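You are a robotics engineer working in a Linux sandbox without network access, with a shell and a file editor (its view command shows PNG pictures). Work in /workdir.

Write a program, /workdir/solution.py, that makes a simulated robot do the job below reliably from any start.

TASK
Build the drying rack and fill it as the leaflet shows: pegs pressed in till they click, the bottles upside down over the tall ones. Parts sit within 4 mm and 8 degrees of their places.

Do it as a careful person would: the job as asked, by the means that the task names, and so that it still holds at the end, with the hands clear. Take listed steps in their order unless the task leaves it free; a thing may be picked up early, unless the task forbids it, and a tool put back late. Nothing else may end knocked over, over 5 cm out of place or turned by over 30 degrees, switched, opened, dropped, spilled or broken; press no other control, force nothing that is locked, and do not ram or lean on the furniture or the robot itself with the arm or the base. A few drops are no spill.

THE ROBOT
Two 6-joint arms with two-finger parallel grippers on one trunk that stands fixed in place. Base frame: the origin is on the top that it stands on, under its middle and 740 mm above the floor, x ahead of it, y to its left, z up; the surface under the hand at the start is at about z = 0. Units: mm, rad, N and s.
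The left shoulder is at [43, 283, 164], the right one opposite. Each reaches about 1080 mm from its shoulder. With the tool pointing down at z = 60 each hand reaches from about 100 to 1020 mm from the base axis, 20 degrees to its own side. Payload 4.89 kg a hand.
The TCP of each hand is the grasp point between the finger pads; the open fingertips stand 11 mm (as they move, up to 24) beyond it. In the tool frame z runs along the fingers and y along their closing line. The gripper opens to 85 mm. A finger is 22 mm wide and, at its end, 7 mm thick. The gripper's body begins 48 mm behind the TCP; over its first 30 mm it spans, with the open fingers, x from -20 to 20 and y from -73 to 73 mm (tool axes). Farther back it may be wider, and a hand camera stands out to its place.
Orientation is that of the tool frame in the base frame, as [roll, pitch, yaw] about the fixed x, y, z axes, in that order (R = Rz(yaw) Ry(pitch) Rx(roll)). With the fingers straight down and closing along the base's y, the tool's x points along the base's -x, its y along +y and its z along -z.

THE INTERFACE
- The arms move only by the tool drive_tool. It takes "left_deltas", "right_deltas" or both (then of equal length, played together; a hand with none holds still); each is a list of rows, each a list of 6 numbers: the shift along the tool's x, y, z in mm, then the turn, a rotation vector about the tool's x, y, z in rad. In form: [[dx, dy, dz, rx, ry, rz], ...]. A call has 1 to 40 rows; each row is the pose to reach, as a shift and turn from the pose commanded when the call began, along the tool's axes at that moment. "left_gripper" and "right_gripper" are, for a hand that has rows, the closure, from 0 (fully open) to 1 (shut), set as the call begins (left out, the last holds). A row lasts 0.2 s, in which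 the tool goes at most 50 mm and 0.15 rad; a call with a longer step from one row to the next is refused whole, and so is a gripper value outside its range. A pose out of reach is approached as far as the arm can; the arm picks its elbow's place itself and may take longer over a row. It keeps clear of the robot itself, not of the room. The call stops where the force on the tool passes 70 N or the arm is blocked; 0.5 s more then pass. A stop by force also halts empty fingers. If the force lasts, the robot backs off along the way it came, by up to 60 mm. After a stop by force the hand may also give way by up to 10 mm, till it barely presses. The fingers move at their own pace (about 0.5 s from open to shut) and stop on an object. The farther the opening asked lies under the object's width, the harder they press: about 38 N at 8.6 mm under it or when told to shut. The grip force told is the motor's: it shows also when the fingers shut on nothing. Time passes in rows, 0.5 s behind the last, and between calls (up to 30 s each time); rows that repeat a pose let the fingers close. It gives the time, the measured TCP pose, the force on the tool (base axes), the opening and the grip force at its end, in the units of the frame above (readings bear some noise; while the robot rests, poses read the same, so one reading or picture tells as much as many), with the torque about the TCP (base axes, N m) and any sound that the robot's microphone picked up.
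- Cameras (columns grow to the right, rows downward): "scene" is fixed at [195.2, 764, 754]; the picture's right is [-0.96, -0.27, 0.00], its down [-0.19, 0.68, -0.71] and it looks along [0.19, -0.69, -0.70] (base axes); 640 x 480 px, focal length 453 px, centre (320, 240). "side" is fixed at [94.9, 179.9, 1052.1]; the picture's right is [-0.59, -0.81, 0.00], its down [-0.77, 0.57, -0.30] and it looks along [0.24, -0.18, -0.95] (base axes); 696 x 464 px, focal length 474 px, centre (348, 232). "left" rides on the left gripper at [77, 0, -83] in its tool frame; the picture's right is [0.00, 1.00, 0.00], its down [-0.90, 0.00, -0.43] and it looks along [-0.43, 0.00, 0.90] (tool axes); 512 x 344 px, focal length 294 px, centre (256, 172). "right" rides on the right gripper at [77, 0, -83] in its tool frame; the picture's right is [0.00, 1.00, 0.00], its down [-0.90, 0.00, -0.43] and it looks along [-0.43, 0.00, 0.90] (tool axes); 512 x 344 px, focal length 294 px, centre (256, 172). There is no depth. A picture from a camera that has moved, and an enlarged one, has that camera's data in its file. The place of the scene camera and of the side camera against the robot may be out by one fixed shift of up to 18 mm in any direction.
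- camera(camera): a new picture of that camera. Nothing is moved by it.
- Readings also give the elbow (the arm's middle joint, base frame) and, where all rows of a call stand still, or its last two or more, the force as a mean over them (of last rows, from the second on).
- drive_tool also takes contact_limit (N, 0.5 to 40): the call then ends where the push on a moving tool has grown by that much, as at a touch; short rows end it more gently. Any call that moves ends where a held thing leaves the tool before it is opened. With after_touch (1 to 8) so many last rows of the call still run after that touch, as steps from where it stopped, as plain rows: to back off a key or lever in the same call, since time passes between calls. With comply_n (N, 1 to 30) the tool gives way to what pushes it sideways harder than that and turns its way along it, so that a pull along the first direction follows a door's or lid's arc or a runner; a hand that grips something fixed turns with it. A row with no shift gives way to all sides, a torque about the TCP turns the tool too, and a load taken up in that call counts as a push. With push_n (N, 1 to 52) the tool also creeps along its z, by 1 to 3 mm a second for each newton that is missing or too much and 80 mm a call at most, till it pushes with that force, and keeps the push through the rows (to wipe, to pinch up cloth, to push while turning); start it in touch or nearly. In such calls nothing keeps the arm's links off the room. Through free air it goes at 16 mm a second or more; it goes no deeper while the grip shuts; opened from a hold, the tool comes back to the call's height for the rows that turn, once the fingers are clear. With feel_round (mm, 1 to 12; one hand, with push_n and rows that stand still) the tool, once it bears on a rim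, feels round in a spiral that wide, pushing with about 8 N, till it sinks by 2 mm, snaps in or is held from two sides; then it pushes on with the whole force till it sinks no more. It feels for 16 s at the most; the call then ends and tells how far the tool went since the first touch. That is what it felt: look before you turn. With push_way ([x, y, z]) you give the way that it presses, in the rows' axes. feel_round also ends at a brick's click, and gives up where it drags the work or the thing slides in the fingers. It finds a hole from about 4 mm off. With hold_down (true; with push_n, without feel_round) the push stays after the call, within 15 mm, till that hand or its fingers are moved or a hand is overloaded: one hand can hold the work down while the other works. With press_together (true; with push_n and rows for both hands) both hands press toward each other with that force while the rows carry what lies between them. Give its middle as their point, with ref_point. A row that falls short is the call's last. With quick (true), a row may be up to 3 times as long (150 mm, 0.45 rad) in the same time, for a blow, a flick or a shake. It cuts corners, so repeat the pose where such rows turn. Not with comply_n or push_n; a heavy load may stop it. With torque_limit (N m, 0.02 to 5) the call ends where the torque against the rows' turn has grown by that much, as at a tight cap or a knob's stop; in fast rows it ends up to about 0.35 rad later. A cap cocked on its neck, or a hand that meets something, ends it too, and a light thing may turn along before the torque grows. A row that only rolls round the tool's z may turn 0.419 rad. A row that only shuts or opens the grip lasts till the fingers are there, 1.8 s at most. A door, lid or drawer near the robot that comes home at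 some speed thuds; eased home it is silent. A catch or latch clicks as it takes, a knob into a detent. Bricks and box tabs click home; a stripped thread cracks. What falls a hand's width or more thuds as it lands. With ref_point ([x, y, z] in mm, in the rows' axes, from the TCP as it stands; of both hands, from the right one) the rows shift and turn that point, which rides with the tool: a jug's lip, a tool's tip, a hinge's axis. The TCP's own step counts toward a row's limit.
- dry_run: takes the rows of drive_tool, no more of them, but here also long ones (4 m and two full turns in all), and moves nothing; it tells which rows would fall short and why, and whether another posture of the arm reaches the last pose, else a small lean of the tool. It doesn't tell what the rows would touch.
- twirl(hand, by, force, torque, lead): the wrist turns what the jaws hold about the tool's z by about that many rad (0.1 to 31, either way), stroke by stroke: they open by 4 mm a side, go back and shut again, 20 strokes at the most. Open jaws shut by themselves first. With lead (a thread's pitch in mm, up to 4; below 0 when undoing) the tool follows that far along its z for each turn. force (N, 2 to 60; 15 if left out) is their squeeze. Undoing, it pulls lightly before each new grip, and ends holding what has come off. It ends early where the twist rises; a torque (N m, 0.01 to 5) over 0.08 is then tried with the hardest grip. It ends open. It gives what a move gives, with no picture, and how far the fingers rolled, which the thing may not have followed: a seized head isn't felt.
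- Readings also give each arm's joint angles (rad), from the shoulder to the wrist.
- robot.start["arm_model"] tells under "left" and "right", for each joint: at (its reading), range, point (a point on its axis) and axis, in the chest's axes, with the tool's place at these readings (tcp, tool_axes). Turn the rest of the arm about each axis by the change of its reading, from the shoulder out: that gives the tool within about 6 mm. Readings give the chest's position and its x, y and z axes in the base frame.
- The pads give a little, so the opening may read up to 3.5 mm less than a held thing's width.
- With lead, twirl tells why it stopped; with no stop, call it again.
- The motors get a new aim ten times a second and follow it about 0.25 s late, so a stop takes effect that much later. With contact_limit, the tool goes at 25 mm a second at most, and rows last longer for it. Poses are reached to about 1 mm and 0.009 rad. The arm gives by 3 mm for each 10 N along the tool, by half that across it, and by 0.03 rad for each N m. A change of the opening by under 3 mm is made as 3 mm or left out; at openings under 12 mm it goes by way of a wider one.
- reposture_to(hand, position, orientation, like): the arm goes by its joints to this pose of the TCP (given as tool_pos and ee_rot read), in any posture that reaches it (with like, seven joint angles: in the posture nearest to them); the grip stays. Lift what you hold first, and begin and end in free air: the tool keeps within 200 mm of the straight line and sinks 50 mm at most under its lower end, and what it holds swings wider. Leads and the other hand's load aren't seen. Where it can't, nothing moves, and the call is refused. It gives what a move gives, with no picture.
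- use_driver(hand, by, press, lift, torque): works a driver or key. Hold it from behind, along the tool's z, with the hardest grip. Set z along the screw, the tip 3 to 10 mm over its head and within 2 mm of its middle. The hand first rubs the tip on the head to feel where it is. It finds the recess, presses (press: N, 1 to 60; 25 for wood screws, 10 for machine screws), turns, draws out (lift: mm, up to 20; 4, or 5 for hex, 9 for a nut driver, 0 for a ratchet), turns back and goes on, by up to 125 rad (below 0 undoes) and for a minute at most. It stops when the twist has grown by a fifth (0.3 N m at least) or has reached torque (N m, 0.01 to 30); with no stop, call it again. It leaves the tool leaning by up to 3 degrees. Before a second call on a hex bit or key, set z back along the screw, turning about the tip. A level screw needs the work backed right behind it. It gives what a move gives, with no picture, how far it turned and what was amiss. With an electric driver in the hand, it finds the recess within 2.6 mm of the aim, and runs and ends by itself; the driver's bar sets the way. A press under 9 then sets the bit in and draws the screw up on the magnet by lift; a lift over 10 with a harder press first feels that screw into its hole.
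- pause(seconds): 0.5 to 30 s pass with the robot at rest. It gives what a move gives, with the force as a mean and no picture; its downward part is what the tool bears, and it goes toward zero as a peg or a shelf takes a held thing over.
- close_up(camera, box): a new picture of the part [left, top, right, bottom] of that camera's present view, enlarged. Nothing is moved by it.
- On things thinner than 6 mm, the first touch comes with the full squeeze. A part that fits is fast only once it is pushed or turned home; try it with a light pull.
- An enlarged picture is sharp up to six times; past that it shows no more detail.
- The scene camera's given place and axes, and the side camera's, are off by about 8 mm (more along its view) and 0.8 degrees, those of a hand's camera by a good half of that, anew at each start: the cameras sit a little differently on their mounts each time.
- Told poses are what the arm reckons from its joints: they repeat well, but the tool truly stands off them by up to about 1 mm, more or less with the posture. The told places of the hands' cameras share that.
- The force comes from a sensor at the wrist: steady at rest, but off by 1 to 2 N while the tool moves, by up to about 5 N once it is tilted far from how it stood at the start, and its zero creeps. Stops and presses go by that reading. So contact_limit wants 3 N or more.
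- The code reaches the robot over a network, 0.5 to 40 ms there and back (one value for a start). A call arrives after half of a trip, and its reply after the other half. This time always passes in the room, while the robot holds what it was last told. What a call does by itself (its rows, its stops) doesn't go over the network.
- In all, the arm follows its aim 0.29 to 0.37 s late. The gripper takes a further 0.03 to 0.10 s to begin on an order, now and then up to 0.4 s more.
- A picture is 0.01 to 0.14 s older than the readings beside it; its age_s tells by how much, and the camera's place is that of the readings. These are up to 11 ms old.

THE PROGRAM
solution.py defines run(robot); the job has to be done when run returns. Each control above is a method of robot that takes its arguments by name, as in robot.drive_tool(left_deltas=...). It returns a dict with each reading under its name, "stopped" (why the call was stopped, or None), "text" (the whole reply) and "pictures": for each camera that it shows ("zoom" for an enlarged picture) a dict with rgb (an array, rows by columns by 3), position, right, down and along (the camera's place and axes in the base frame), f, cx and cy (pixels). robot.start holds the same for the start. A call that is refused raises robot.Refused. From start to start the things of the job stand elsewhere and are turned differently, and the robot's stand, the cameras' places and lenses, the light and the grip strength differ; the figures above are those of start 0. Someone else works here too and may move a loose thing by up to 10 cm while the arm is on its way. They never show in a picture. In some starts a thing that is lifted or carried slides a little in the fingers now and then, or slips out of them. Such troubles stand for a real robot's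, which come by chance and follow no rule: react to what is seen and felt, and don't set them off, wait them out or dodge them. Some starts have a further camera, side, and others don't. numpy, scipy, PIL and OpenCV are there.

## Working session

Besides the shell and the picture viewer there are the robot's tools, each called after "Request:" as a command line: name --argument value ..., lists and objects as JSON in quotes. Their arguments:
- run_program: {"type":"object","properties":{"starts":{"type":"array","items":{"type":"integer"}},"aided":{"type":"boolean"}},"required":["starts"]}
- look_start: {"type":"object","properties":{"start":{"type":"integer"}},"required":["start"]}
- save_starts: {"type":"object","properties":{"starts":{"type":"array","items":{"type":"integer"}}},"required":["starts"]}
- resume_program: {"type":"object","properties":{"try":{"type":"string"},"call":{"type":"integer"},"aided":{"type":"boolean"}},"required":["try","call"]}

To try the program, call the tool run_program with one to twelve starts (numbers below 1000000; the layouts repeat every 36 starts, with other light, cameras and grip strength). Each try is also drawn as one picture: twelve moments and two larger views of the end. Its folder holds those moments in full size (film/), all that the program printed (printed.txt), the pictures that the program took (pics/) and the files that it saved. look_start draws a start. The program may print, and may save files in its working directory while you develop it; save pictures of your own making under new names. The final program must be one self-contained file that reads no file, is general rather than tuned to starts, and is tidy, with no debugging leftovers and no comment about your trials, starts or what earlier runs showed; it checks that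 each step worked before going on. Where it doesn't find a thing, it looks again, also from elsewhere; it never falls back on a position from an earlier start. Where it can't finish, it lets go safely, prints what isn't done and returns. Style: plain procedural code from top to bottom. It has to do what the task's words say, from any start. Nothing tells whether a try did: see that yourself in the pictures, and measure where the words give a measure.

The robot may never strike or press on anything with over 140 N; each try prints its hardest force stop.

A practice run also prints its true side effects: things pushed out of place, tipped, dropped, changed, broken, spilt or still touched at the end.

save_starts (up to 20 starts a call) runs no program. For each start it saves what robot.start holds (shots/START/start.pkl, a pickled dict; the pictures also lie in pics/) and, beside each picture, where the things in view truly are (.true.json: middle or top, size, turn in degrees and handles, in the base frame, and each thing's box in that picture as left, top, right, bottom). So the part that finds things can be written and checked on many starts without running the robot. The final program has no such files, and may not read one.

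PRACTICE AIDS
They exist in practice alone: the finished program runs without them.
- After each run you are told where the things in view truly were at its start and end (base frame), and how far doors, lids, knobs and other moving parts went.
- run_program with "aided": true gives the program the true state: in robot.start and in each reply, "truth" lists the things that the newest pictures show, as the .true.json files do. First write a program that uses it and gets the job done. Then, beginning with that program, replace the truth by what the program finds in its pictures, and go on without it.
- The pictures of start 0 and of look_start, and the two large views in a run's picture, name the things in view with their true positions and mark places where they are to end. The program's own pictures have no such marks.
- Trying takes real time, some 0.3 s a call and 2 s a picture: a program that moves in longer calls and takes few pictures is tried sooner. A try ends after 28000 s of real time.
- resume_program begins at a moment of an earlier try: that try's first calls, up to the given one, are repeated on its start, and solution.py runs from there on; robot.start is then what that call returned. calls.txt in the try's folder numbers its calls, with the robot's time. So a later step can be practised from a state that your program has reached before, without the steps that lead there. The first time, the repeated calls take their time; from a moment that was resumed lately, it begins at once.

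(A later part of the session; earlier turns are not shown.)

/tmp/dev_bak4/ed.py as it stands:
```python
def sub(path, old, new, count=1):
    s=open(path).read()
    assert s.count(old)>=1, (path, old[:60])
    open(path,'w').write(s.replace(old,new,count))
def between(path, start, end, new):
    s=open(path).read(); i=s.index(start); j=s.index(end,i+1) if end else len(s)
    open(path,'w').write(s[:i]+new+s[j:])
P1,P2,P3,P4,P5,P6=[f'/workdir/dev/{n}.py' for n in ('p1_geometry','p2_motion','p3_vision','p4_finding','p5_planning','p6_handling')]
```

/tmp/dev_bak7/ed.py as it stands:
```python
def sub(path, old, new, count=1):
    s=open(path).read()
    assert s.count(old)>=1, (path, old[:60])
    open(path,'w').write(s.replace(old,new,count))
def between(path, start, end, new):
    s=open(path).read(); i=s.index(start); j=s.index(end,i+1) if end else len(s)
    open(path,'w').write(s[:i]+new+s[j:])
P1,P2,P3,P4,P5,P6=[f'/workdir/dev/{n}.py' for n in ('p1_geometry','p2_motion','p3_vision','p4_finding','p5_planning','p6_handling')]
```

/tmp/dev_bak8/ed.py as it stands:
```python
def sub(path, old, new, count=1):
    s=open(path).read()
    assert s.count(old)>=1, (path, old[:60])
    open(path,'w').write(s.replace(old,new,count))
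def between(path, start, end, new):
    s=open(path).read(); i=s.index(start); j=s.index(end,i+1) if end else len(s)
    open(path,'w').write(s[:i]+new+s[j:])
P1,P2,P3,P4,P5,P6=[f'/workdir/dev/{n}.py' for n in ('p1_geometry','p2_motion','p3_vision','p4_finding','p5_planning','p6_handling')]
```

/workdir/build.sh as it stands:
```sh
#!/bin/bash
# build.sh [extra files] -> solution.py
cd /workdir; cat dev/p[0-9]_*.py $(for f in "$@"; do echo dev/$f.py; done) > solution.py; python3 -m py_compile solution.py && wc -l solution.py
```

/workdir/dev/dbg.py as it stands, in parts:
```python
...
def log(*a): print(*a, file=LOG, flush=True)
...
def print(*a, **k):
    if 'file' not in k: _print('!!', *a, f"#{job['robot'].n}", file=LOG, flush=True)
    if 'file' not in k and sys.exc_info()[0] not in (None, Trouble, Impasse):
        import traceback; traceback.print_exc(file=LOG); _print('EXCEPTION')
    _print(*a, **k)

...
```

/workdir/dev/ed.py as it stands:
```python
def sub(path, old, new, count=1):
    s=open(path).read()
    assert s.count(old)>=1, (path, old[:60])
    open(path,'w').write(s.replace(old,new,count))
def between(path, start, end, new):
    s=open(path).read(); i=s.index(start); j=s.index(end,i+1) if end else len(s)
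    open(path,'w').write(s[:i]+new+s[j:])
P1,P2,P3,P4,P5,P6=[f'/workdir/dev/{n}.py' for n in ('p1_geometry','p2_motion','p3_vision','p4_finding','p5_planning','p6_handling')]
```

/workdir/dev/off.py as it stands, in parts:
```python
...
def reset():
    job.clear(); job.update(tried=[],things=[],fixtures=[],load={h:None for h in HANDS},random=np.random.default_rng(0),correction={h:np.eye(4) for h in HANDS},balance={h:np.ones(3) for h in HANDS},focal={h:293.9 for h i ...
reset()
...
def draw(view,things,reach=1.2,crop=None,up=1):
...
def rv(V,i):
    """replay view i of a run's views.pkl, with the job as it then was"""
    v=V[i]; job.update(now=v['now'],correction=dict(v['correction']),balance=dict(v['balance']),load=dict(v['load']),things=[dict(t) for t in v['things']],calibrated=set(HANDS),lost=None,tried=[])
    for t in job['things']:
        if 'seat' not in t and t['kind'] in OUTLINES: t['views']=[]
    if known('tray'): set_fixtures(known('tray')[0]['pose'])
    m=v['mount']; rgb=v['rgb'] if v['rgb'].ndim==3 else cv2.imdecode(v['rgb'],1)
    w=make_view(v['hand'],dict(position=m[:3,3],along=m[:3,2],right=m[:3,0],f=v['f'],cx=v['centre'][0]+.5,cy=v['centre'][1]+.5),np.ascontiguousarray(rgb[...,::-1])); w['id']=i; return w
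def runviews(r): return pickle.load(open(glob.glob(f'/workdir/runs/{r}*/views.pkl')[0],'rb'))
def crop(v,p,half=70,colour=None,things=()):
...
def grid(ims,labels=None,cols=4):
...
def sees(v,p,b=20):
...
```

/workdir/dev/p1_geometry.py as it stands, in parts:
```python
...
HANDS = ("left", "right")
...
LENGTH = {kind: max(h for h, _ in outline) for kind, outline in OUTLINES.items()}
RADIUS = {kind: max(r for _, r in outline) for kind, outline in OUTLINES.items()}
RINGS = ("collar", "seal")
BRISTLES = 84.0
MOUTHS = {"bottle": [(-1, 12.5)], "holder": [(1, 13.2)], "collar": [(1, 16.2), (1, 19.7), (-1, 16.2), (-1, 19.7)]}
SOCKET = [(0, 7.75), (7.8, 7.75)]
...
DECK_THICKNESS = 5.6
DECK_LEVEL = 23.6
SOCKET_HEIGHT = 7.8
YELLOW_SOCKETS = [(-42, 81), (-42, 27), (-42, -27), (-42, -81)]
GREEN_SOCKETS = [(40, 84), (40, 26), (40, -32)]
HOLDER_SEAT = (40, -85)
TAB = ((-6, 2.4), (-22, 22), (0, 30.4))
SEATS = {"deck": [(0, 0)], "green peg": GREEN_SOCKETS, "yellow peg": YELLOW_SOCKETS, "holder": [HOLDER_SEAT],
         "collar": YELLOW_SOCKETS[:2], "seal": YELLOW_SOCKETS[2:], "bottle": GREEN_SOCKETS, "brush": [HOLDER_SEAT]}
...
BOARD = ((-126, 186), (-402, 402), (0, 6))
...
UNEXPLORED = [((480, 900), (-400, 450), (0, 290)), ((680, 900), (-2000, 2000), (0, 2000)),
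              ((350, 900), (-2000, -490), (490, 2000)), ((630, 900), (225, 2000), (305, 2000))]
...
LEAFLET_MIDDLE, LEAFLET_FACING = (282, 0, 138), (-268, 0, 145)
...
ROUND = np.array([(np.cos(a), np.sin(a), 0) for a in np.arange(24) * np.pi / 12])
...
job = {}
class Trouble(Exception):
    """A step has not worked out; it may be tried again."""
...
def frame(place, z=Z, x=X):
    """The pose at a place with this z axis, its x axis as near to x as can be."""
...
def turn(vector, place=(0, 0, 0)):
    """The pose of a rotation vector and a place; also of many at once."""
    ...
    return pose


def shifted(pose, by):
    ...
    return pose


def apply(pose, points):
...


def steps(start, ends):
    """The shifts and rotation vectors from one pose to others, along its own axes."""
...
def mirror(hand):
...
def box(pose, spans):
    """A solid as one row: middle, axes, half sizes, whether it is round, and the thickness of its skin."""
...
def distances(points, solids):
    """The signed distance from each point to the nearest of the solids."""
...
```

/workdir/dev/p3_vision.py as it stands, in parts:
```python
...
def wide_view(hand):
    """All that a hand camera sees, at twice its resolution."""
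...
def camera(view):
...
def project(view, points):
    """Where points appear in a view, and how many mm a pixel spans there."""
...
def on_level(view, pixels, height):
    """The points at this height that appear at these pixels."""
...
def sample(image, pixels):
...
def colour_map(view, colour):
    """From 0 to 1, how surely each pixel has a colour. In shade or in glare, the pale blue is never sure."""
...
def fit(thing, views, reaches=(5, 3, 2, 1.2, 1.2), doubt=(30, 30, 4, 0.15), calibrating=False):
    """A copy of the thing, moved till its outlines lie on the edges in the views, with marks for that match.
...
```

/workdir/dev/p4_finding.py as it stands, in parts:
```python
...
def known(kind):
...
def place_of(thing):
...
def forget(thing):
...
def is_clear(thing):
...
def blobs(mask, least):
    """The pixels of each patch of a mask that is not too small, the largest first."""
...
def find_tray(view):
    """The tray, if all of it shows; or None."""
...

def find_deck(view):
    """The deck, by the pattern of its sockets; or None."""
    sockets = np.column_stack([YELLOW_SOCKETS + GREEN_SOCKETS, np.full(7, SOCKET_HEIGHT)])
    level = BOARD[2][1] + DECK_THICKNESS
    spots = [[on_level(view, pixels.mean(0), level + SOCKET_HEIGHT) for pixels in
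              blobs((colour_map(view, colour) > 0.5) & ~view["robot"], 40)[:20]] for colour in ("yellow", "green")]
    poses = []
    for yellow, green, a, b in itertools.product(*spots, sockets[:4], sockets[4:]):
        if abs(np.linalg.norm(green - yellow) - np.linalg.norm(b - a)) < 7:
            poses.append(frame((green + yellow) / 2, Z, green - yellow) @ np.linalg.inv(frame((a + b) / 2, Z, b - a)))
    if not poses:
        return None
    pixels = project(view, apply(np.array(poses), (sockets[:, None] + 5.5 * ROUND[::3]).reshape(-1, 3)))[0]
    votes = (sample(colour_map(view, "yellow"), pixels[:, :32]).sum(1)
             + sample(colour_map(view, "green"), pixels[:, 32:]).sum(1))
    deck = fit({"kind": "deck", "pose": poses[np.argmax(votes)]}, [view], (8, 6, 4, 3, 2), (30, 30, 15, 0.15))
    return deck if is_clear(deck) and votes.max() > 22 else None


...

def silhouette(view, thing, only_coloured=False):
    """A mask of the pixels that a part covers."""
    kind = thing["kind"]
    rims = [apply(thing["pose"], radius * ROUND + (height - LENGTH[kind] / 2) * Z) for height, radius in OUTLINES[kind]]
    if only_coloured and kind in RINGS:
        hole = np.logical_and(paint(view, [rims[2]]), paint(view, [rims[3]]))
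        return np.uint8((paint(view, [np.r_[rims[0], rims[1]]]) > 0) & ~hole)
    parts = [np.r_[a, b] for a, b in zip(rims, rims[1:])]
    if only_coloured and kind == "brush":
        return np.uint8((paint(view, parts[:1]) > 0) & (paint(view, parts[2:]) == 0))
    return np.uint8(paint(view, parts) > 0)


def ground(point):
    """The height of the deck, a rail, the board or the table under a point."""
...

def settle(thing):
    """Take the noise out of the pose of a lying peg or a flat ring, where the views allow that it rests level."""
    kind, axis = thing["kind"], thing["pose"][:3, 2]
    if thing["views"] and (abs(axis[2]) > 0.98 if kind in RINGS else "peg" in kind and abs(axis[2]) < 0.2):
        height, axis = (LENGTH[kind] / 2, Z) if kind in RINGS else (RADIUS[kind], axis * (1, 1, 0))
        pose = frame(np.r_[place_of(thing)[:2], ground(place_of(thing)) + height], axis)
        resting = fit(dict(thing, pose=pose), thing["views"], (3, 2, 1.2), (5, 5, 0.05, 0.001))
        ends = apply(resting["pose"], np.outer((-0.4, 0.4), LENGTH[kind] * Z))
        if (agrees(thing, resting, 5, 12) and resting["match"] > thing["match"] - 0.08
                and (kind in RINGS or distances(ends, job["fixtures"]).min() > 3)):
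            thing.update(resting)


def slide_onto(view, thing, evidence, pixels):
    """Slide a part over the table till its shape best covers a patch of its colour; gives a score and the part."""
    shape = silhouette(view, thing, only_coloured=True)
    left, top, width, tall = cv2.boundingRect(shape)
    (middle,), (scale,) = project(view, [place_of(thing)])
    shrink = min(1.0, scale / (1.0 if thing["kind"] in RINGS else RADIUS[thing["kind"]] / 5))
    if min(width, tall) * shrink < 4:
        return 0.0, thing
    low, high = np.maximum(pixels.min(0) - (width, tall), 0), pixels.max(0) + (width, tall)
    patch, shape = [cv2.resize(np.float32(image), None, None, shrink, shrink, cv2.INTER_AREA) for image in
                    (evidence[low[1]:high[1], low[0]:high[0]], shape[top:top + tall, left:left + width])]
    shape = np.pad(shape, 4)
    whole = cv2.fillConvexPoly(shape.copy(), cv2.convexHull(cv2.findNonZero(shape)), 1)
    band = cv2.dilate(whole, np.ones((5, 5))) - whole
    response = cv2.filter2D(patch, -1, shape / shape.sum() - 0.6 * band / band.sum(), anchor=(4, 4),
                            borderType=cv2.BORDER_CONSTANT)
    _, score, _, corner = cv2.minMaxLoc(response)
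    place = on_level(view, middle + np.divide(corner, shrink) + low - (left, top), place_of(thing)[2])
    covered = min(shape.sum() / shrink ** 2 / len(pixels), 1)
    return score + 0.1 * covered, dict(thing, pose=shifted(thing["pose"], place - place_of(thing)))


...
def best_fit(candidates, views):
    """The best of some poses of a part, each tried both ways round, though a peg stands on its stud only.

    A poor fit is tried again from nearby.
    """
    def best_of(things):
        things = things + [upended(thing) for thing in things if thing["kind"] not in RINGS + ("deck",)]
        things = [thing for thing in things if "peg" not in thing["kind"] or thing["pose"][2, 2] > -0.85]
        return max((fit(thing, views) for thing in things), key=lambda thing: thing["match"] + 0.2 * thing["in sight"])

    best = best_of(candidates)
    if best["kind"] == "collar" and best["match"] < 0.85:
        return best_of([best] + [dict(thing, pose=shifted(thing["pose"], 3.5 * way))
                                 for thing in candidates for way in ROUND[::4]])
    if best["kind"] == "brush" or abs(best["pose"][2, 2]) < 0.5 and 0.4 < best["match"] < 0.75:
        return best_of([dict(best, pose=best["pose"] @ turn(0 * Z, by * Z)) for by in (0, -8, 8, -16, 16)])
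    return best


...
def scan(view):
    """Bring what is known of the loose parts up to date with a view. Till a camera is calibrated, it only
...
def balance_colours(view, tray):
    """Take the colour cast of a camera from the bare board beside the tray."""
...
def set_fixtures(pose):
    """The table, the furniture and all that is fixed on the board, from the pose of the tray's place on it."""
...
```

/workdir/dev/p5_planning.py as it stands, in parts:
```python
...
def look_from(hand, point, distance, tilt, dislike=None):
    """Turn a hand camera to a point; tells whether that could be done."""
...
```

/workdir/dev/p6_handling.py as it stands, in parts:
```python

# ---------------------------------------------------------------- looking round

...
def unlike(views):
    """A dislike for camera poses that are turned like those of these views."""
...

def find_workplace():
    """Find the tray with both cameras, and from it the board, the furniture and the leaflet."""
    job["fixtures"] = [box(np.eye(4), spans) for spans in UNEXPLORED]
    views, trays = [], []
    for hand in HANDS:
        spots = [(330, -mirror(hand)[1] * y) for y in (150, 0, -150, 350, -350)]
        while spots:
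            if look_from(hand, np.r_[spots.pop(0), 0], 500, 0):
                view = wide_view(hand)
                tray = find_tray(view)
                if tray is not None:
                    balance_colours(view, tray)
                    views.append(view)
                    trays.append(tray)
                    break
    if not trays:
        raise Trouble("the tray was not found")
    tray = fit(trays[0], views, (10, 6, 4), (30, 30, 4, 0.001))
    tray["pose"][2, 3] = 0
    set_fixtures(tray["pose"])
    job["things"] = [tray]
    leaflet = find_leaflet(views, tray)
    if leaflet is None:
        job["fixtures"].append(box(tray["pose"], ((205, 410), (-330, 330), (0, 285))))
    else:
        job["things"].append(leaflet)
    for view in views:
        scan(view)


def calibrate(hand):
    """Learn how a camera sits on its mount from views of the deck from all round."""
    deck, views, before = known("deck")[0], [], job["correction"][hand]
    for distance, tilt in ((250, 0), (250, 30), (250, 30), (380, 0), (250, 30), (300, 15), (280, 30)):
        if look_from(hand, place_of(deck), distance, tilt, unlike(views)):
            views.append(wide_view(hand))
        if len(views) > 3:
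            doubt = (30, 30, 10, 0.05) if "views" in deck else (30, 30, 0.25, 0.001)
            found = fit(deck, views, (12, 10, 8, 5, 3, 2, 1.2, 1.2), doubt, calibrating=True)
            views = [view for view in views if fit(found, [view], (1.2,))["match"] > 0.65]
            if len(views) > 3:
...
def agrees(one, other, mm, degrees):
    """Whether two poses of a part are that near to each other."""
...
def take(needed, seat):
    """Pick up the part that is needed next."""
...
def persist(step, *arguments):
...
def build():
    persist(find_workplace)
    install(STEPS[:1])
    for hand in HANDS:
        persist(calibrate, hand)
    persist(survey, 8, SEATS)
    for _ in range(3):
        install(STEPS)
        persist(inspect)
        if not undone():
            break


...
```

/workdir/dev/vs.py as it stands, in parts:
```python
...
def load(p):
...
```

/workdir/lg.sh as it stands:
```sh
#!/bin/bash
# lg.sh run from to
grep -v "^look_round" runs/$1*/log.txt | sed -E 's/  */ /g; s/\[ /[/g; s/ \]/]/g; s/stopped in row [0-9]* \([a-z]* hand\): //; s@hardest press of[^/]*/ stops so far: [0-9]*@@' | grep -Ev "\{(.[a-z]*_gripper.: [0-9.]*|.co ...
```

```bash
cd /workdir; ./lg.sh 032_start18 1 16; ./lg.sh 032_start34 1 3000 | sed -n "/take \['brush/,\$p" | grep -v "scan v\|refit_deck" | cut -c1-150 | head -50; cat > /tmp/a.py <<'E'
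exec(open('/workdir/dev/off.py').read())
V=runviews('032_start18')
vs=[rv(V,i) for i in range(3,9)]
deck=known('deck')[0]
f=fit(deck,vs,(12,10,8,5,3,2,1.2,1.2),(30,30,10,.05),calibrating=True)
print(place_of(f),f['match'],[round(fit(f,[v],(1.2,))['match'],2) for v in vs], job['balance'])
ims=[]
for v in vs[:2]:
    ims+= [cv2.resize(draw(v,[f]),(512,344),interpolation=cv2.INTER_AREA), cv2.resize(np.uint8(np.dstack([colour_map(v,c) for c in ('yellow','green','white')])*255),(512,344))]
grid(ims,None,2)
E
python3 /tmp/a.py
```

```text
1: scan v0 left {'deck': 1}
2: scan v1 right {'deck': 1}
3:take ['deck', (0, 0)] #10 t5
4: plan deck [422.91 290.24 3.55] z[-0.01 0.01 1.] m0.94: left put lean 1 pitch 0 grip [0. 1.8 33.18] open 16.4
5:calibrate ['left'] #10 t5
6: fit calibrate deck v[2, 3, 4, 5] [419.18 289.16 3.41] d[-3.73 -1.09 -0.14] 0.5deg m0.34 s1.00 [-4.17 1.36 -5.56 -0.04 -0.05 -0.08]
7: fit calibrate deck v[2] [419.15 289.12 3.44] d[-0.02 -0.04 0.03] 0.4deg m0.90 s0.99 [-4.17 1.36 -5.56 -0.04 -0.05 -0.08]
8: fit calibrate deck v[3] [418.91 289.39 3.04] d[-0.27 0.24 -0.37] 0.9deg m0.21 s0.95 [-4.17 1.36 -5.56 -0.04 -0.05 -0.08]
9: fit calibrate deck v[4] [419.63 289.42 3.79] d[0.45 0.26 0.38] 0.3deg m0.06 s0.99 [-4.17 1.36 -5.56 -0.04 -0.05 -0.08]
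10: fit calibrate deck v[5] [419.19 289.45 3.23] d[0.01 0.3 -0.18] 0.7deg m0.18 s1.00 [-4.17 1.36 -5.56 -0.04 -0.05 -0.08]
11: fit calibrate deck v[2, 6, 7, 8] [419.05 292.56 -0.62] d[-3.86 2.32 -4.17] 0.6deg m0.35 s1.00 [-2.36 4.62 -0.26 0.7 0.18 -0.72]
12: fit calibrate deck v[2] [419.02 292.58 -0.73] d[-0.03 0.02 -0.1] 0.1deg m0.91 s0.99 [-2.36 4.62 -0.26 0.7 0.18 -0.72]
13: fit calibrate deck v[6] [419.14 292.48 -0.63] d[0.09 -0.08 -0.] 0.1deg m0.16 s0.96 [-2.36 4.62 -0.26 0.7 0.18 -0.72]
14: fit calibrate deck v[7] [419.11 292.59 -0.67] d[0.06 0.03 -0.05] 0.4deg m0.25 s1.00 [-2.36 4.62 -0.26 0.7 0.18 -0.72]
15: fit calibrate deck v[8] [419.05 292.39 -0.53] d[0. -0.18 0.09] 0.3deg m0.07 s1.00 [-2.36 4.62 -0.26 0.7 0.18 -0.72]
16:!! Trouble: the left camera could not be calibrated. #47
441:take ['brush', (40, -85)] #929 t1232
442: plan brush [380.87 -254.64 90.77] z[-0.01 -0. 1.] m0.63: right put lean 0 pitch 0 grip [0. 0. 35.98] open 29.5
444: plan brush [380.38 -253.79 91.36] z[-0.03 0.03 1.] m0.63: right put lean 2 pitch 0 grip [0. 0. 35.98] open 29.5
446: fit take brush v[162] [380.42 -254.62 90.33] d[-0.15 -0.69 -0.35] 1.5deg m0.53 s1.00 
447: fit take brush v[151, 160, 162] [380.85 -254.16 90.91] d[0.29 -0.23 0.23] 0.6deg m0.57 s1.00 
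448: fit take brush v[163] [381.22 -254.84 90.97] d[0.37 -0.69 0.07] 1.1deg m0.51 s1.00 
449: fit take brush v[151, 160, 162, 163] [381.29 -254.78 90.79] d[0.43 -0.62 -0.11] 0.8deg m0.56 s1.00 
450: close right True err [0.52 0.07 -0.23] gap 22.0 grip 36.7 F [0.9, -0.4, 0.1]
451:put ['right', (40, -85)] #949 t1259
452: fit check_grip brush v[164] [357.39 -6.22 205.44] d[-0.11 -0.94 -0.55] 1.4deg m0.67 s0.72 
454: #959 right {'contact_limit': 5.0} pos [357.8 -6.8 147.8] F [0.7 -0.3 0.7] gap 22.0 grip 37.0 | touch
455:!! Trouble: the brush does not go into its place. #960
456:survey [] #960 t1273
458:put ['right', (40, -85)] #965 t1276
459: fit check_grip brush v[167] [357.48 -7.41 206.13] d[-0.42 -0.83 -0.86] 1.1deg m0.69 s0.71 
460: fit find_in_hand brush v[167, 168] [358.19 -6.82 203.33] d[0.29 -0.34 -3.66] 1.0deg m0.68 s0.68 
461:!! Trouble: the brush has slid in the right hand. #969
462:put ['right', (40, -85)] #969 t1281
463: fit check_grip brush v[169] [358.15 -7.76 204.98] d[-0.21 -0.84 -1.05] 2.8deg m0.72 s0.68 
464: fit find_in_hand brush v[169, 170] [358.58 -7.17 202.68] d[0.21 -0.25 -3.35] 0.1deg m0.71 s0.69 
465:!! Trouble: the brush has slid in the right hand. #973
466:put ['right', (40, -85)] #973 t1283
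467: fit check_grip brush v[171] [356.75 -7.38 205.77] d[-0.42 -0.56 -1.13] 1.7deg m0.79 s0.69 
468: fit find_in_hand brush v[171, 172] [357.47 -6.5 202.68] d[0.3 0.31 -4.22] 0.2deg m0.72 s0.69 
469:!! Trouble: the brush has slid in the right hand. #977
470:put ['right', (40, -85)] #977 t1286
471: fit check_grip brush v[173] [357.75 -8.05 205.25] d[-0.36 -0.78 -0.72] 0.8deg m0.81 s0.70 
472: fit find_in_hand brush v[173, 174] [358.11 -7.63 203.2] d[-0. -0.26 -2.67] 0.1deg m0.74 s0.70 
473:!! Trouble: the brush has slid in the right hand. #981
474:put ['right', (40, -85)] #981 t1289
475: fit check_grip brush v[175] [357.68 -7.32 206.89] d[0.06 -0.09 -0.1] 0.7deg m0.85 s0.70 
476: fit find_in_hand brush v[175, 176] [357.63 -7.21 205.62] d[0.02 0.02 -1.27] 0.1deg m0.77 s0.71 
478: #995 right {'contact_limit': 5.0} pos [356.8 -6.8 147.6] F [1.1 -0.2 0.4] gap 22.0 grip 36.9 | touch
479: let go at [357.93 -5.55 96.23] tilt 0.1 lean 1 F [1.1, -0.2, 0.4]
481: fit is_seated brush v[178] [358.62 -5.05 90.51] d[0.32 1.34 0.01] 0.0deg m0.75 s0.55 
482: seated brush (40, -85) True
483:checkpoint 16 call 1002 time 1310.3
484:inspect [] #1002 t1310
486: fit is_seated holder v[179] [356.04 -5.68 54.24] d[-0.35 0.64 -0.] 0.0deg m0.87 s0.33 
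487: seated holder (40, -85) True
489: fit is_seated collar v[179] [275.92 160.38 32.53] d[0.5 0.17 -0.] 0.0deg m0.75 s0.98 
490: seated collar (-42, 81) True
492: fit is_seated collar v[179] [275.24 105.23 32.53] d[0.17 -0.98 -0.] 0.0deg m0.75 s0.96 
493: seated collar (-42, 27) True
495: fit is_seated seal v[179] [274.83 52.14 26.52] d[0.13 -0.08 -0.01] 0.0deg m0.88 s0.89 
496: seated seal (-42, -27) True
498: fit is_seated seal v[179] [275.31 -1.13 26.51] d[0.89 0.66 -0.01] 0.0deg m0.89 s0.86 
499: seated seal (-42, -81) True
501: fit is_seated bottle v[179] [357.53 161.98 79.49] d[0.08 -0.71 -0.] 0.1deg m0.86 s1.00 
502: seated bottle (40, 84) True
[420.98 292.95   6.65] 0.14376642561839292 [np.float64(0.12), np.float64(0.1), np.float64(0.18), np.float64(0.15), np.float64(0.23), np.float64(0.08)] {'left': array([1.03, 1.  , 0.98]), 'right': array([1.  , 1.  , 1.01])}
```

View /workdir/m.png

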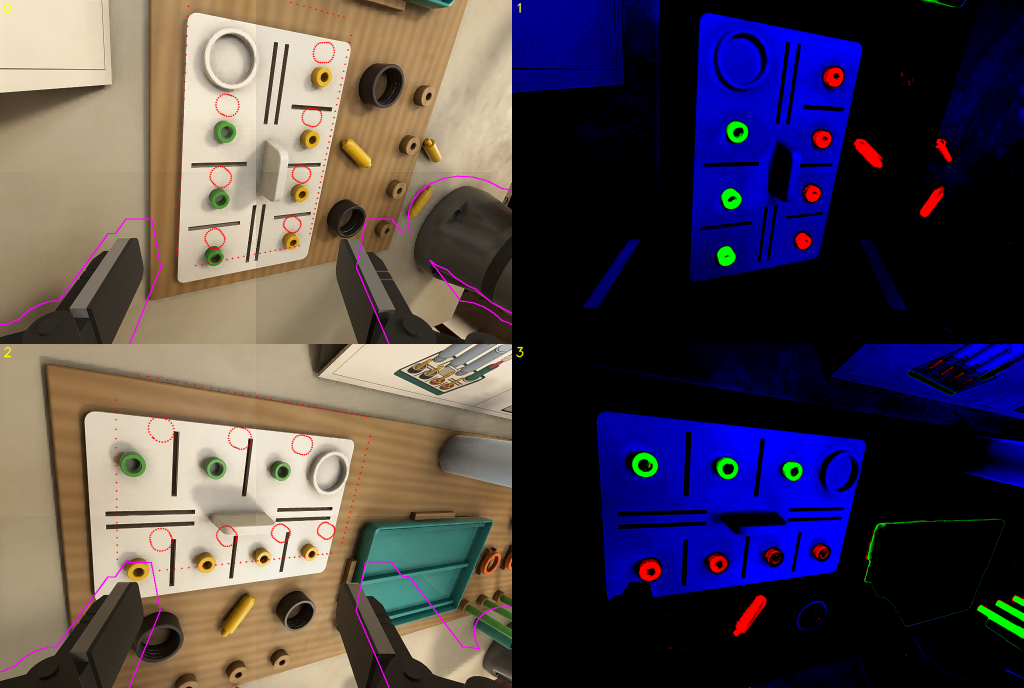

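```bash
cd /workdir; grep -n "least_squares" dev/p*.py; cat > /tmp/a.py <<'E'
exec(open('/workdir/dev/off.py').read())
ims=[];lab=[]
for r in ('032_start34','032_start27','031_start9','032_start17'):
    V=runviews(r); n=0
    for i in range(len(V)-1,0,-1):
        t=[t for t in V[i]['truth'] if 'neck brush' in t['name']]
        if not t or t[0]['centre'][2]>72: continue
        v=rv(V,i); c=np.array(t[0]['centre'])
        if not sees(v,c): continue
        b={'kind':'brush','pose':frame(c)}; job['things']=[x for x in job['things'] if x['kind']!='brush']
        ms=[fit(dict(b,pose=shifted(b['pose'],dz*Z)),[v],(3,2,1.2),(2,2,.01,.01))['match'] for dz in (-8,-4,0,4,8,14,20)]
        print(r,i,np.round(ms,2)); n+=1
        if n in (1,4,5): ims.append(crop(v,c+10*Z,100,'pink',[b])); lab.append(f'{r[9:]} {i}')
        if n>5: break
grid(ims,lab,3)
E
python3 /tmp/a.py
```

```text
dev/p1_geometry.py:13:from scipy.optimize import least_squares
032_start34 163 [0.73 0.8  0.78 0.74 0.71 0.64 0.61]
032_start34 162 [0.73 0.78 0.82 0.75 0.7  0.66 0.63]
032_start34 161 [0.78 0.81 0.81 0.75 0.69 0.67 0.64]
032_start34 160 [0.74 0.73 0.77 0.7  0.68 0.64 0.71]
032_start34 151 [0.67 0.61 0.66 0.61 0.58 0.5  0.6 ]
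032_start34 143 [0.72 0.72 0.8  0.73 0.73 0.68 0.64]
032_start27 148 [0.82 0.78 0.8  0.74 0.7  0.67 0.64]
032_start27 147 [0.73 0.8  0.85 0.8  0.74 0.67 0.66]
032_start27 146 [0.76 0.78 0.81 0.78 0.72 0.65 0.65]
032_start27 145 [0.69 0.72 0.74 0.66 0.69 0.62 0.63]
032_start27 144 [0.79 0.81 0.82 0.78 0.72 0.66 0.63]
032_start27 143 [0.73 0.72 0.75 0.65 0.62 0.62 0.58]
031_start9 157 [0.71 0.79 0.75 0.75 0.69 0.66 0.64]
031_start9 156 [0.76 0.81 0.8  0.8  0.76 0.7  0.64]
031_start9 155 [0.79 0.82 0.81 0.79 0.74 0.71 0.66]
031_start9 154 [0.73 0.75 0.75 0.73 0.64 0.66 0.65]
031_start9 150 [0.75 0.81 0.79 0.76 0.68 0.61 0.61]
031_start9 144 [0.6  0.67 0.7  0.64 0.64 0.61 0.63]
032_start17 150 [0.77 0.8  0.79 0.75 0.68 0.66 0.65]
032_start17 149 [0.76 0.77 0.8  0.79 0.75 0.68 0.66]
032_start17 148 [0.81 0.82 0.82 0.76 0.76 0.72 0.68]
032_start17 147 [0.68 0.69 0.73 0.65 0.69 0.58 0.63]
032_start17 142 [0.77 0.81 0.8  0.76 0.68 0.67 0.63]
032_start17 134 [0.5  0.48 0.52 0.47 0.46 0.4  0.44]
```

View /workdir/m.png

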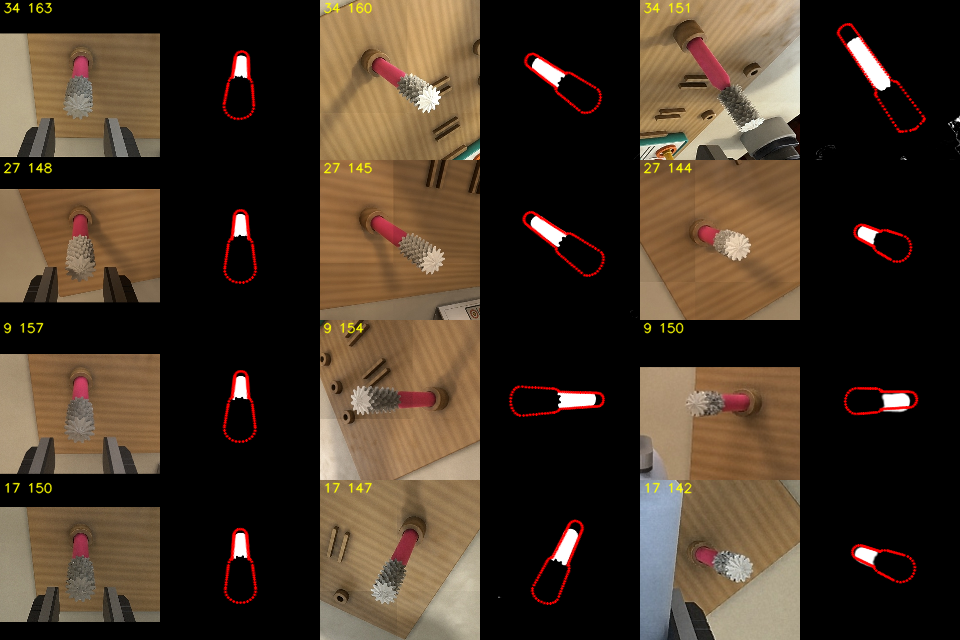

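```bash
cd /workdir; cat > /tmp/ed3.py <<'E'
import sys; sys.path.insert(0,'/workdir/dev')
from ed import *
between(P4,'def settle','def slide_onto','''def settle(thing):
    """Take the noise out of the pose of a lying peg, a flat ring or the standing brush, as they rest on the ground."""
    kind, axis = thing["kind"], thing["pose"][:3, 2]
    stands = kind in RINGS + ("brush",) and axis[2] > 0.98
    if thing["views"] and (stands or "peg" in kind and abs(axis[2]) < 0.2):
        height, axis = (LENGTH[kind] / 2, Z) if stands else (RADIUS[kind], axis * (1, 1, 0))
        pose = frame(np.r_[place_of(thing)[:2], ground(place_of(thing)) + height], axis)
        resting = fit(dict(thing, pose=pose), thing["views"], (3, 2, 1.2), (5, 5, 0.05, 0.001))
        ends = apply(resting["pose"], np.outer((-0.4, 0.4), LENGTH[kind] * Z))
        if (agrees(thing, resting, 25 if kind == "brush" else 5, 12) and resting["match"] > thing["match"] - 0.08
                and (stands or distances(ends, job["fixtures"]).min() > 3)):
            thing.update(resting)


''')
sub(P4,'''though a peg stands on its stud only.''','''though a slim one never stands on its tip.''')
sub(P4,'''if "peg" not in thing["kind"] or thing["pose"][2, 2] > -0.85]''','''if thing["kind"] not in SLIM or thing["pose"][2, 2] > -0.85]''')
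sub(P4,'''    if best["kind"] == "brush" or abs(best["pose"][2, 2]) < 0.5 and 0.4 < best["match"] < 0.75:''','''    if abs(best["pose"][2, 2]) < 0.5 and (best["kind"] == "brush" or 0.4 < best["match"] < 0.75):''')
sub(P1,'''RINGS = ("collar", "seal")
''','''RINGS = ("collar", "seal")
SLIM = ("green peg", "yellow peg", "brush")
''')
sub(P1,'''HOLDER_SEAT = (40, -85)
''','''SOCKET_TOPS = np.array([(x, y, SOCKET_HEIGHT) for x, y in YELLOW_SOCKETS + GREEN_SOCKETS])
HOLDER_SEAT = (40, -85)
''')
between(P4,'def find_deck','def silhouette','''def find_deck(view, level=BOARD[2][1] + DECK_THICKNESS):
    """The deck, by the pattern of its sockets, with its face at about this height; or None."""
    spots = [[on_level(view, pixels.mean(0), level + SOCKET_HEIGHT) for pixels in
              blobs((colour_map(view, colour) > 0.5) & ~view["robot"], 40)[:20]] for colour in ("yellow", "green")]
    poses = []
    for yellow, green, a, b in itertools.product(*spots, SOCKET_TOPS[:4], SOCKET_TOPS[4:]):
        if abs(np.linalg.norm(green - yellow) - np.linalg.norm(b - a)) < 9:
            pose = frame((green + yellow) / 2, Z, green - yellow) @ np.linalg.inv(frame((a + b) / 2, Z, b - a))
            farther = np.linalg.norm(b - a) / np.linalg.norm(green - yellow) - 1
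            poses.append(shifted(pose, farther * ((green + yellow) / 2 - camera(view)[:3, 3])))
    if not poses:
        return None
    pixels = project(view, apply(np.array(poses), (SOCKET_TOPS[:, None] + 5.5 * ROUND[::3]).reshape(-1, 3)))[0]
    votes = (sample(colour_map(view, "yellow"), pixels[:, :32]).sum(1)
             + sample(colour_map(view, "green"), pixels[:, 32:]).sum(1))
    deck = fit({"kind": "deck", "pose": poses[np.argmax(votes)]}, [view], (8, 6, 4, 3, 2), (30, 30, 15, 0.15))
    return deck if is_clear(deck) and votes.max() > 22 else None


def find_leaflet():
    """Look in the first views for the leaflet, which leans somewhere behind the tray."""
    tries = [{"kind": "leaflet", "pose": job["board"] @ frame(LEAFLET_MIDDLE + y * Y, LEAFLET_FACING)}
             for y in range(-90, 91, 30)]
    fits = [fit(leaflet, job["overview"], (25, 15, 8, 4, 2), (20, 40, 2, 0.01)) for leaflet in tries]
    best = max(fits, key=lambda leaflet: leaflet["match"])
    for leaflet in known("leaflet"):
        forget(leaflet)
    job["things"] += [best] if best["match"] > 0.3 else tries[::6]


''')
between(P6,'def find_workplace','# ------','''def find_workplace():
    """Find the tray with both cameras, and from it the board, the furniture and the leaflet."""
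    job["fixtures"] = [box(np.eye(4), spans) for spans in UNEXPLORED]
    views, trays = [], []
    for hand in HANDS:
        for y in (150, 0, -150, 350, -350):
            view = look_from(hand, (330, -mirror(hand)[1] * y, 0), 500, 0) and wide_view(hand)
            tray = view and find_tray(view)
            if tray:
                balance_colours(view, tray)
                views.append(view)
                trays.append(tray["pose"])
                break
    if not trays:
        raise Trouble("the tray was not found")
    set_fixtures(frame(np.mean(trays, 0)[:3, 3], Z, np.mean(trays, 0)[:3, 0]))
    job.update(things=[{"kind": "tray", "pose": job["board"]}], overview=views)
    find_leaflet()
    for view in views:
        scan(view)


def reconcile(views, decks):
    """Correct a camera roughly, so that the decks found in its views become one; gives that one."""
    hand = views[0]["hand"]
    seen = [project(view, apply(deck["pose"], SOCKET_TOPS))[0] for view, deck in zip(views, decks)]

    def misfit(values):
        job["correction"][hand] = turn(values[3:6], values[:3])
        sockets = apply(decks[0]["pose"] @ turn(values[9:], values[6:9]), SOCKET_TOPS)
        return np.r_[np.subtract([project(view, sockets)[0] for view in views], seen).ravel(), values[:3] / 4]

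    values = least_squares(misfit, np.zeros(12), x_scale=np.tile(np.repeat((1, 0.005), 3), 2)).x
    job["correction"][hand] = turn(values[3:6], values[:3])
    return dict(decks[0], pose=decks[0]["pose"] @ turn(values[9:], values[6:9]))


def calibrate(hand):
    """Learn how a camera sits on its mount from views of the deck from all round."""
    deck, sightings, before = known("deck")[0], [], job["correction"][hand]
    for distance, tilt in ((250, 0), (250, 30), (250, 30), (380, 0), (250, 30), (300, 15), (280, 30), (340, 15)):
        if look_from(hand, place_of(deck), distance, tilt, unlike([view for view, _ in sightings])):
            view = wide_view(hand)
            sighted = find_deck(view, place_of(deck)[2])
            sightings += [(view, sighted)] if sighted else []
        if len(sightings) > 3:
            views, decks = zip(*sightings)
            found, doubt = reconcile(views, decks), (30, 30, 10, 0.05)
            if "seat" in deck:
                found["pose"] = frame(np.r_[place_of(found)[:2], DECK_LEVEL], Z, found["pose"][:3, 0])
                doubt = (30, 30, 0.25, 0.001)
            found = fit(found, views, (6, 5, 3, 2, 1.2, 1.2), doubt, calibrating=True)
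            if all(fit(found, [view], (1.2,))["match"] > 0.8 * sighted["match"] for view, sighted in sightings):
                deck.update(found)
                job["calibrated"].add(hand)
                return
            job["correction"][hand], sightings = before, sightings[1:]
    if "views" in deck:
        forget(deck)
    raise Trouble(f"the {hand} camera could not be calibrated")


def measure_tray(hand):
    tray = known("tray")[0]
    for distance in (300, 350, 400):
        if look_from(hand, place_of(tray), distance, 0):
            view = wide_view(hand)
            rough = find_tray(view) or tray
            found = fit(dict(rough, pose=shifted(rough["pose"], -place_of(rough) * Z)), [view],
                        (12, 8, 5, 3, 2, 1.2), (30, 30, 0.1, 0.001))
            if is_clear(found):
                tray.update(found)
                set_fixtures(tray["pose"])
                return


''')
sub(P6,'''    persist(survey, 8, SEATS)''','''    find_leaflet()
    persist(survey, 8, SEATS)''')
E
python3 /tmp/ed3.py; ./build.sh dbg e7; cat > /tmp/a.py <<'E'
exec(open('/workdir/dev/off.py').read())
import re
for f in sorted(glob.glob('/workdir/runs/03[12]*/log.txt')+glob.glob('/workdir/runs/029_start[01]*/log.txt')):
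    if not os.path.exists(f.replace('log.txt','views.pkl')): continue
    V=pickle.load(open(f.replace('log.txt','views.pkl'),'rb')); cs={}
    for m in re.findall(r'fit calibrate deck v(\[\d+, \d+, \d+, \d+\]).* (\[[^\[]*\])\n',open(f).read())[:3]:
        ids=eval(m[0]); views=[rv(V,i) for i in ids]; h=views[0]['hand']; deck=known('deck')[0]; job['correction'][h]=np.eye(4)
        decks=[find_deck(v,place_of(deck)[2]) for v in views]
        if not all(decks): print(f[14:25],'NOT FOUND',[bool(d) for d in decks]); continue
        found=reconcile(views,decks); c0=np.hstack(steps(np.eye(4),job['correction'][h]))*[1,1,1,57,57,57]; doubt=(30,30,10,.05); z=place_of(found)[2]
        if 'seat' in deck: found["pose"] = frame(np.r_[place_of(found)[:2], DECK_LEVEL], Z, found["pose"][:3, 0]); doubt=(30,30,.25,.001)
        found=fit(found,views,(6,5,3,2,1.2,1.2),doubt,calibrating=True); c=np.hstack(steps(np.eye(4),job['correction'][h]))*[1,1,1,57,57,57]; cs[h]=job['correction'][h]
        print(f[14:25],h[0],round(z,1),c.round(1),'rough',abs(c-c0)[:3].max().round(1),'old',abs(c-np.array(m[1][1:-1].split(),float))[:3].max().round(1),round(min(d['match'] for d in decks),2),round(min(fit(found,[v],(1.2,))['match']/d['match'] for v,d in zip(views,decks)),2))
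    if len(cs)==2:
        ov=[rv(V,i) for i in (0,1)]; rv(V,30); job['overview']=ov; old=known('leaflet')[0]; find_leaflet(); print('     leaflet',place_of(old).round(),round(old['match'],2),place_of(known('leaflet')[0]).round(),known('leaflet')[0].get('match',0).round(2),job['board'][:2,3].round())
E
python3 /tmp/a.py
```

```text
2198 solution.py
029_start0/ l 11.4 [ 4.6 -0.8 -1.7 -0.4 -0.3  0. ] rough 0.1 old 0.1 0.82 1.0
029_start0/ l 23.5 [ 4.1 -0.  -1.6 -0.2 -0.2 -0.1] rough 0.2 old 0.0 0.83 0.99
029_start0/ r 23.8 [ 7.2  4.1 -3.7 -0.  -0.   0.1] rough 0.3 old 0.0 0.81 1.0
     leaflet [595.  72. 142.] 0.54 [601.  79. 139.] 0.66 [320.  80.]
029_start12 l 10.3 [ 2.1  3.6  1.7 -0.1  0.3  0. ] rough 0.4 old 0.1 0.89 0.99
029_start12 l 22.8 [ 3.   3.8  0.5 -0.1  0.2  0. ] rough 0.8 old 0.0 0.88 0.98
029_start12 r 22.7 [ 3.3  3.3 -3.3  0.2  0.3 -0.4] rough 0.8 old 0.2 0.87 0.98
     leaflet [599.  69. 141.] 0.68 [604.  76. 138.] 0.77 [320.  80.]
029_start19 l 12.2 [ 1.  -2.9 -5.9 -0.4  0.2 -0.1] rough 0.0 old 0.1 0.88 1.0
029_start19 l 23.6 [ 2.1 -2.8 -5.3 -0.3 -0.1  0.1] rough 0.1 old 0.0 0.9 0.99
029_start19 r 23.7 [ 2.8  1.5 -0.   0.2  0.1 -0.3] rough 0.3 old 0.0 0.87 0.95
     leaflet [600. -22. 135.] 0.74 [600. -20. 140.] 0.5 [320. -20.]
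031_start19 l 12.4 [ 1.1 -2.3 -6.1 -0.3  0.3 -0.2] rough 0.1 old 0.1 0.85 0.99
031_start19 l 23.1 [ 2.  -2.  -5.3 -0.2 -0.   0.1] rough 0.5 old 0.0 0.87 1.0
031_start19 r 23.7 [ 3.3  1.2 -0.   0.1 -0.  -0.5] rough 0.4 old 0.1 0.83 0.96
     leaflet [600. -22. 135.] 0.74 [599. -20. 140.] 0.49 [320. -20.]
031_start2/ l 11.6 [ 1.5 -1.9 11.2 -0.3  0.6 -0.2] rough 0.3 old 0.1 0.89 1.0
031_start2/ l 23.5 [ 0.9 -1.9 11.1 -0.3  0.7 -0.1] rough 0.2 old 0.0 0.87 0.98
031_start2/ r 24.0 [ 0.2  2.5 -0.7 -0.2 -0.3  0. ] rough 0.4 old 0.0 0.91 0.99
     leaflet [602.  75. 136.] 0.37 [602.  73. 136.] 0.81 [320.  30.]
031_start33 l 12.2 [ 4.3 -0.4  1.9 -0.1  0.4 -0.3] rough 0.3 old 0.0 0.87 0.97
031_start33 l 23.8 [ 4.7 -0.1  2.4 -0.   0.3  0.4] rough 0.1 old 0.0 0.88 0.96
031_start33 r 24.1 [ 1.9  1.4  5.  -0.3  0.2 -0.7] rough 0.6 old 0.1 0.86 0.99
     leaflet [598.  75. 140.] 0.7 [600.  81. 139.] 0.74 [319.  81.]
031_start4/ l 11.8 [ 3.6  3.8 14.6  0.3  0.4 -0.4] rough 0.1 old 0.1 0.86 1.01
031_start4/ l 23.4 [ 4.7  3.  14.8  0.1  0.2 -0.3] rough 0.2 old 0.0 0.82 0.99
031_start4/ r 23.2 [ 2.8  0.8 -7.8  0.2  0.2 -0.1] rough 0.4 old 0.0 0.82 0.99
     leaflet [601. 137. 140.] 0.36 [598. 149. 137.] 0.65 [319. 131.]
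031_start7/ l 11.5 [ 1.  -1.  -5.9  0.3  0.2 -0.1] rough 0.1 old 0.0 0.88 0.99
031_start7/ l 24.0 [ 1.2 -1.4 -5.7  0.2  0.1  0. ] rough 0.3 old 0.0 0.82 0.98
031_start7/ r 24.2 [ 2.5  3.2  2.6 -0.2  0.3 -0. ] rough 0.6 old 0.0 0.9 1.0
     leaflet [547. -23. 137.] 0.32 [551. -20. 138.] 0.79 [270. -20.]
031_start9/ l 10.3 [ 1.  -5.7 -3.4  0.1 -0.1  0.2] rough 0.1 old 0.1 0.9 0.99
031_start9/ l 23.5 [ 2.1 -4.5 -4.6  0.3 -0.3  0.2] rough 0.3 old 0.0 0.91 0.98
031_start9/ r 23.9 [ 2.  -1.7 11.1  0.3  0.5  0.4] rough 0.4 old 0.1 0.88 0.99
     leaflet [607.  75. 142.] 0.72 [602.  79. 140.] 0.92 [320.  81.]
032_start10 l 11.0 [ 3.4 -1.6 -9.4 -0.3  0.1  0.5] rough 0.3 old 0.0 0.8 1.0
032_start10 l 23.3 [ 3.9 -0.5 -9.8 -0.1  0.   0.5] rough 0.7 old 0.0 0.85 0.97
032_start10 r 24.6 [-2.4  4.6  3.1  0.4  0.1  0. ] rough 0.9 old 0.1 0.87 0.99
     leaflet [ 601. -120.  141.] 0.6 [ 602. -119.  138.] 0.78 [ 320. -120.]
032_start17 l 11.3 [ 3.4  4.1 -2.5  0.3  0.4 -0.1] rough 0.1 old 0.0 0.88 0.99
032_start17 l 23.2 [ 3.6  4.2 -2.3  0.4  0.4 -0.3] rough 0.4 old 0.0 0.89 0.99
032_start17 r 24.2 [-1.3 -2.6 -6.7 -0.3  0.1 -0.2] rough 0.6 old 0.1 0.89 1.0
     leaflet [598. 138. 138.] 0.64 [600.  81. 139.] 0.69 [319.  80.]
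032_start18 l 11.1 [ 6.9 -4.8 -9.8  0.7  0.3 -0.5] rough 0.4 old 11.1 0.83 1.0
032_start18 l 11.6 [  7.4  -4.8 -10.3   0.7   0.2  -0.3] rough 0.3 old 10.1 0.85 1.0
032_start18 l 10.8 [ 8.5 -5.9 -9.9  0.5 -0.  -0. ] rough 0.1 old 10.9 0.85 1.01
032_start26 l 10.8 [4.2 0.9 9.6 0.  0.2 0.2] rough 0.1 old 0.1 0.86 1.0
032_start26 l 23.6 [4.2 1.4 9.1 0.1 0.2 0. ] rough 0.1 old 0.0 0.85 0.96
032_start26 r 22.5 [-1.6 -3.7 -1.   0.   0.4 -0.5] rough 1.1 old 0.1 0.84 0.98
     leaflet [606.  77. 138.] 0.55 [602.  79. 138.] 0.86 [321.  80.]
032_start27 l 11.9 [ 1.3  0.8 -5.  -0.   0.   0.1] rough 0.2 old 0.0 0.86 0.97
032_start27 l 23.4 [ 1.4 -0.1 -4.5 -0.2 -0.   0. ] rough 0.2 old 0.0 0.86 1.01
032_start27 r 24.8 [-0.3  1.3  5.4 -0.7 -0.1 -0.4] rough 1.3 old 0.0 0.91 0.93
     leaflet [552.   7. 137.] 0.39 [557.   9. 139.] 0.66 [270. -20.]
032_start34 l 11.2 [ 4.4 -3.   6.6  0.2  0.1 -0.6] rough 0.3 old 0.1 0.88 0.99
032_start34 l 23.8 [ 4.  -1.6  6.6  0.5  0.2 -0.6] rough 0.3 old 0.0 0.86 0.97
032_start34 r 23.1 [ 0.1  3.6 -0.2 -0.   0.1 -0. ] rough 0.4 old 0.0 0.85 1.0
     leaflet [607.  79. 142.] 0.55 [599.  79. 138.] 0.51 [319.  80.]
```

```bash
cd /workdir; cat > /tmp/ed4.py <<'E'
import sys; sys.path.insert(0,'/workdir/dev')
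from ed import *
between(P4,'def find_leaflet','def silhouette','''def find_leaflet(views):
    """Note where the leaflet leans behind the tray; or, if no view tells, all the room that it may take."""
    tries = [{"kind": "leaflet", "pose": job["board"] @ frame(LEAFLET_MIDDLE + y * Y, LEAFLET_FACING)}
             for y in range(-90, 91, 30)]
    fits = [fit(leaflet, views, (25, 15, 8, 4, 2), (20, 40, 2, 0.01)) for leaflet in tries if views]
    fits = sorted((leaflet for leaflet in fits if leaflet["match"] > 0.3), key=lambda leaflet: -leaflet["match"])
    for leaflet in known("leaflet"):
        forget(leaflet)
    job["things"] += fits[:1] or [tries[0], tries[-1]]


''')
sub(P6,'''    find_leaflet()
    for view''','''    find_leaflet([])
    for view''')
sub(P6,'''    find_leaflet()
''','''    find_leaflet(job["overview"])
''')
E
python3 /tmp/ed4.py; ./build.sh dbg e7
```

```text
2198 solution.py
```

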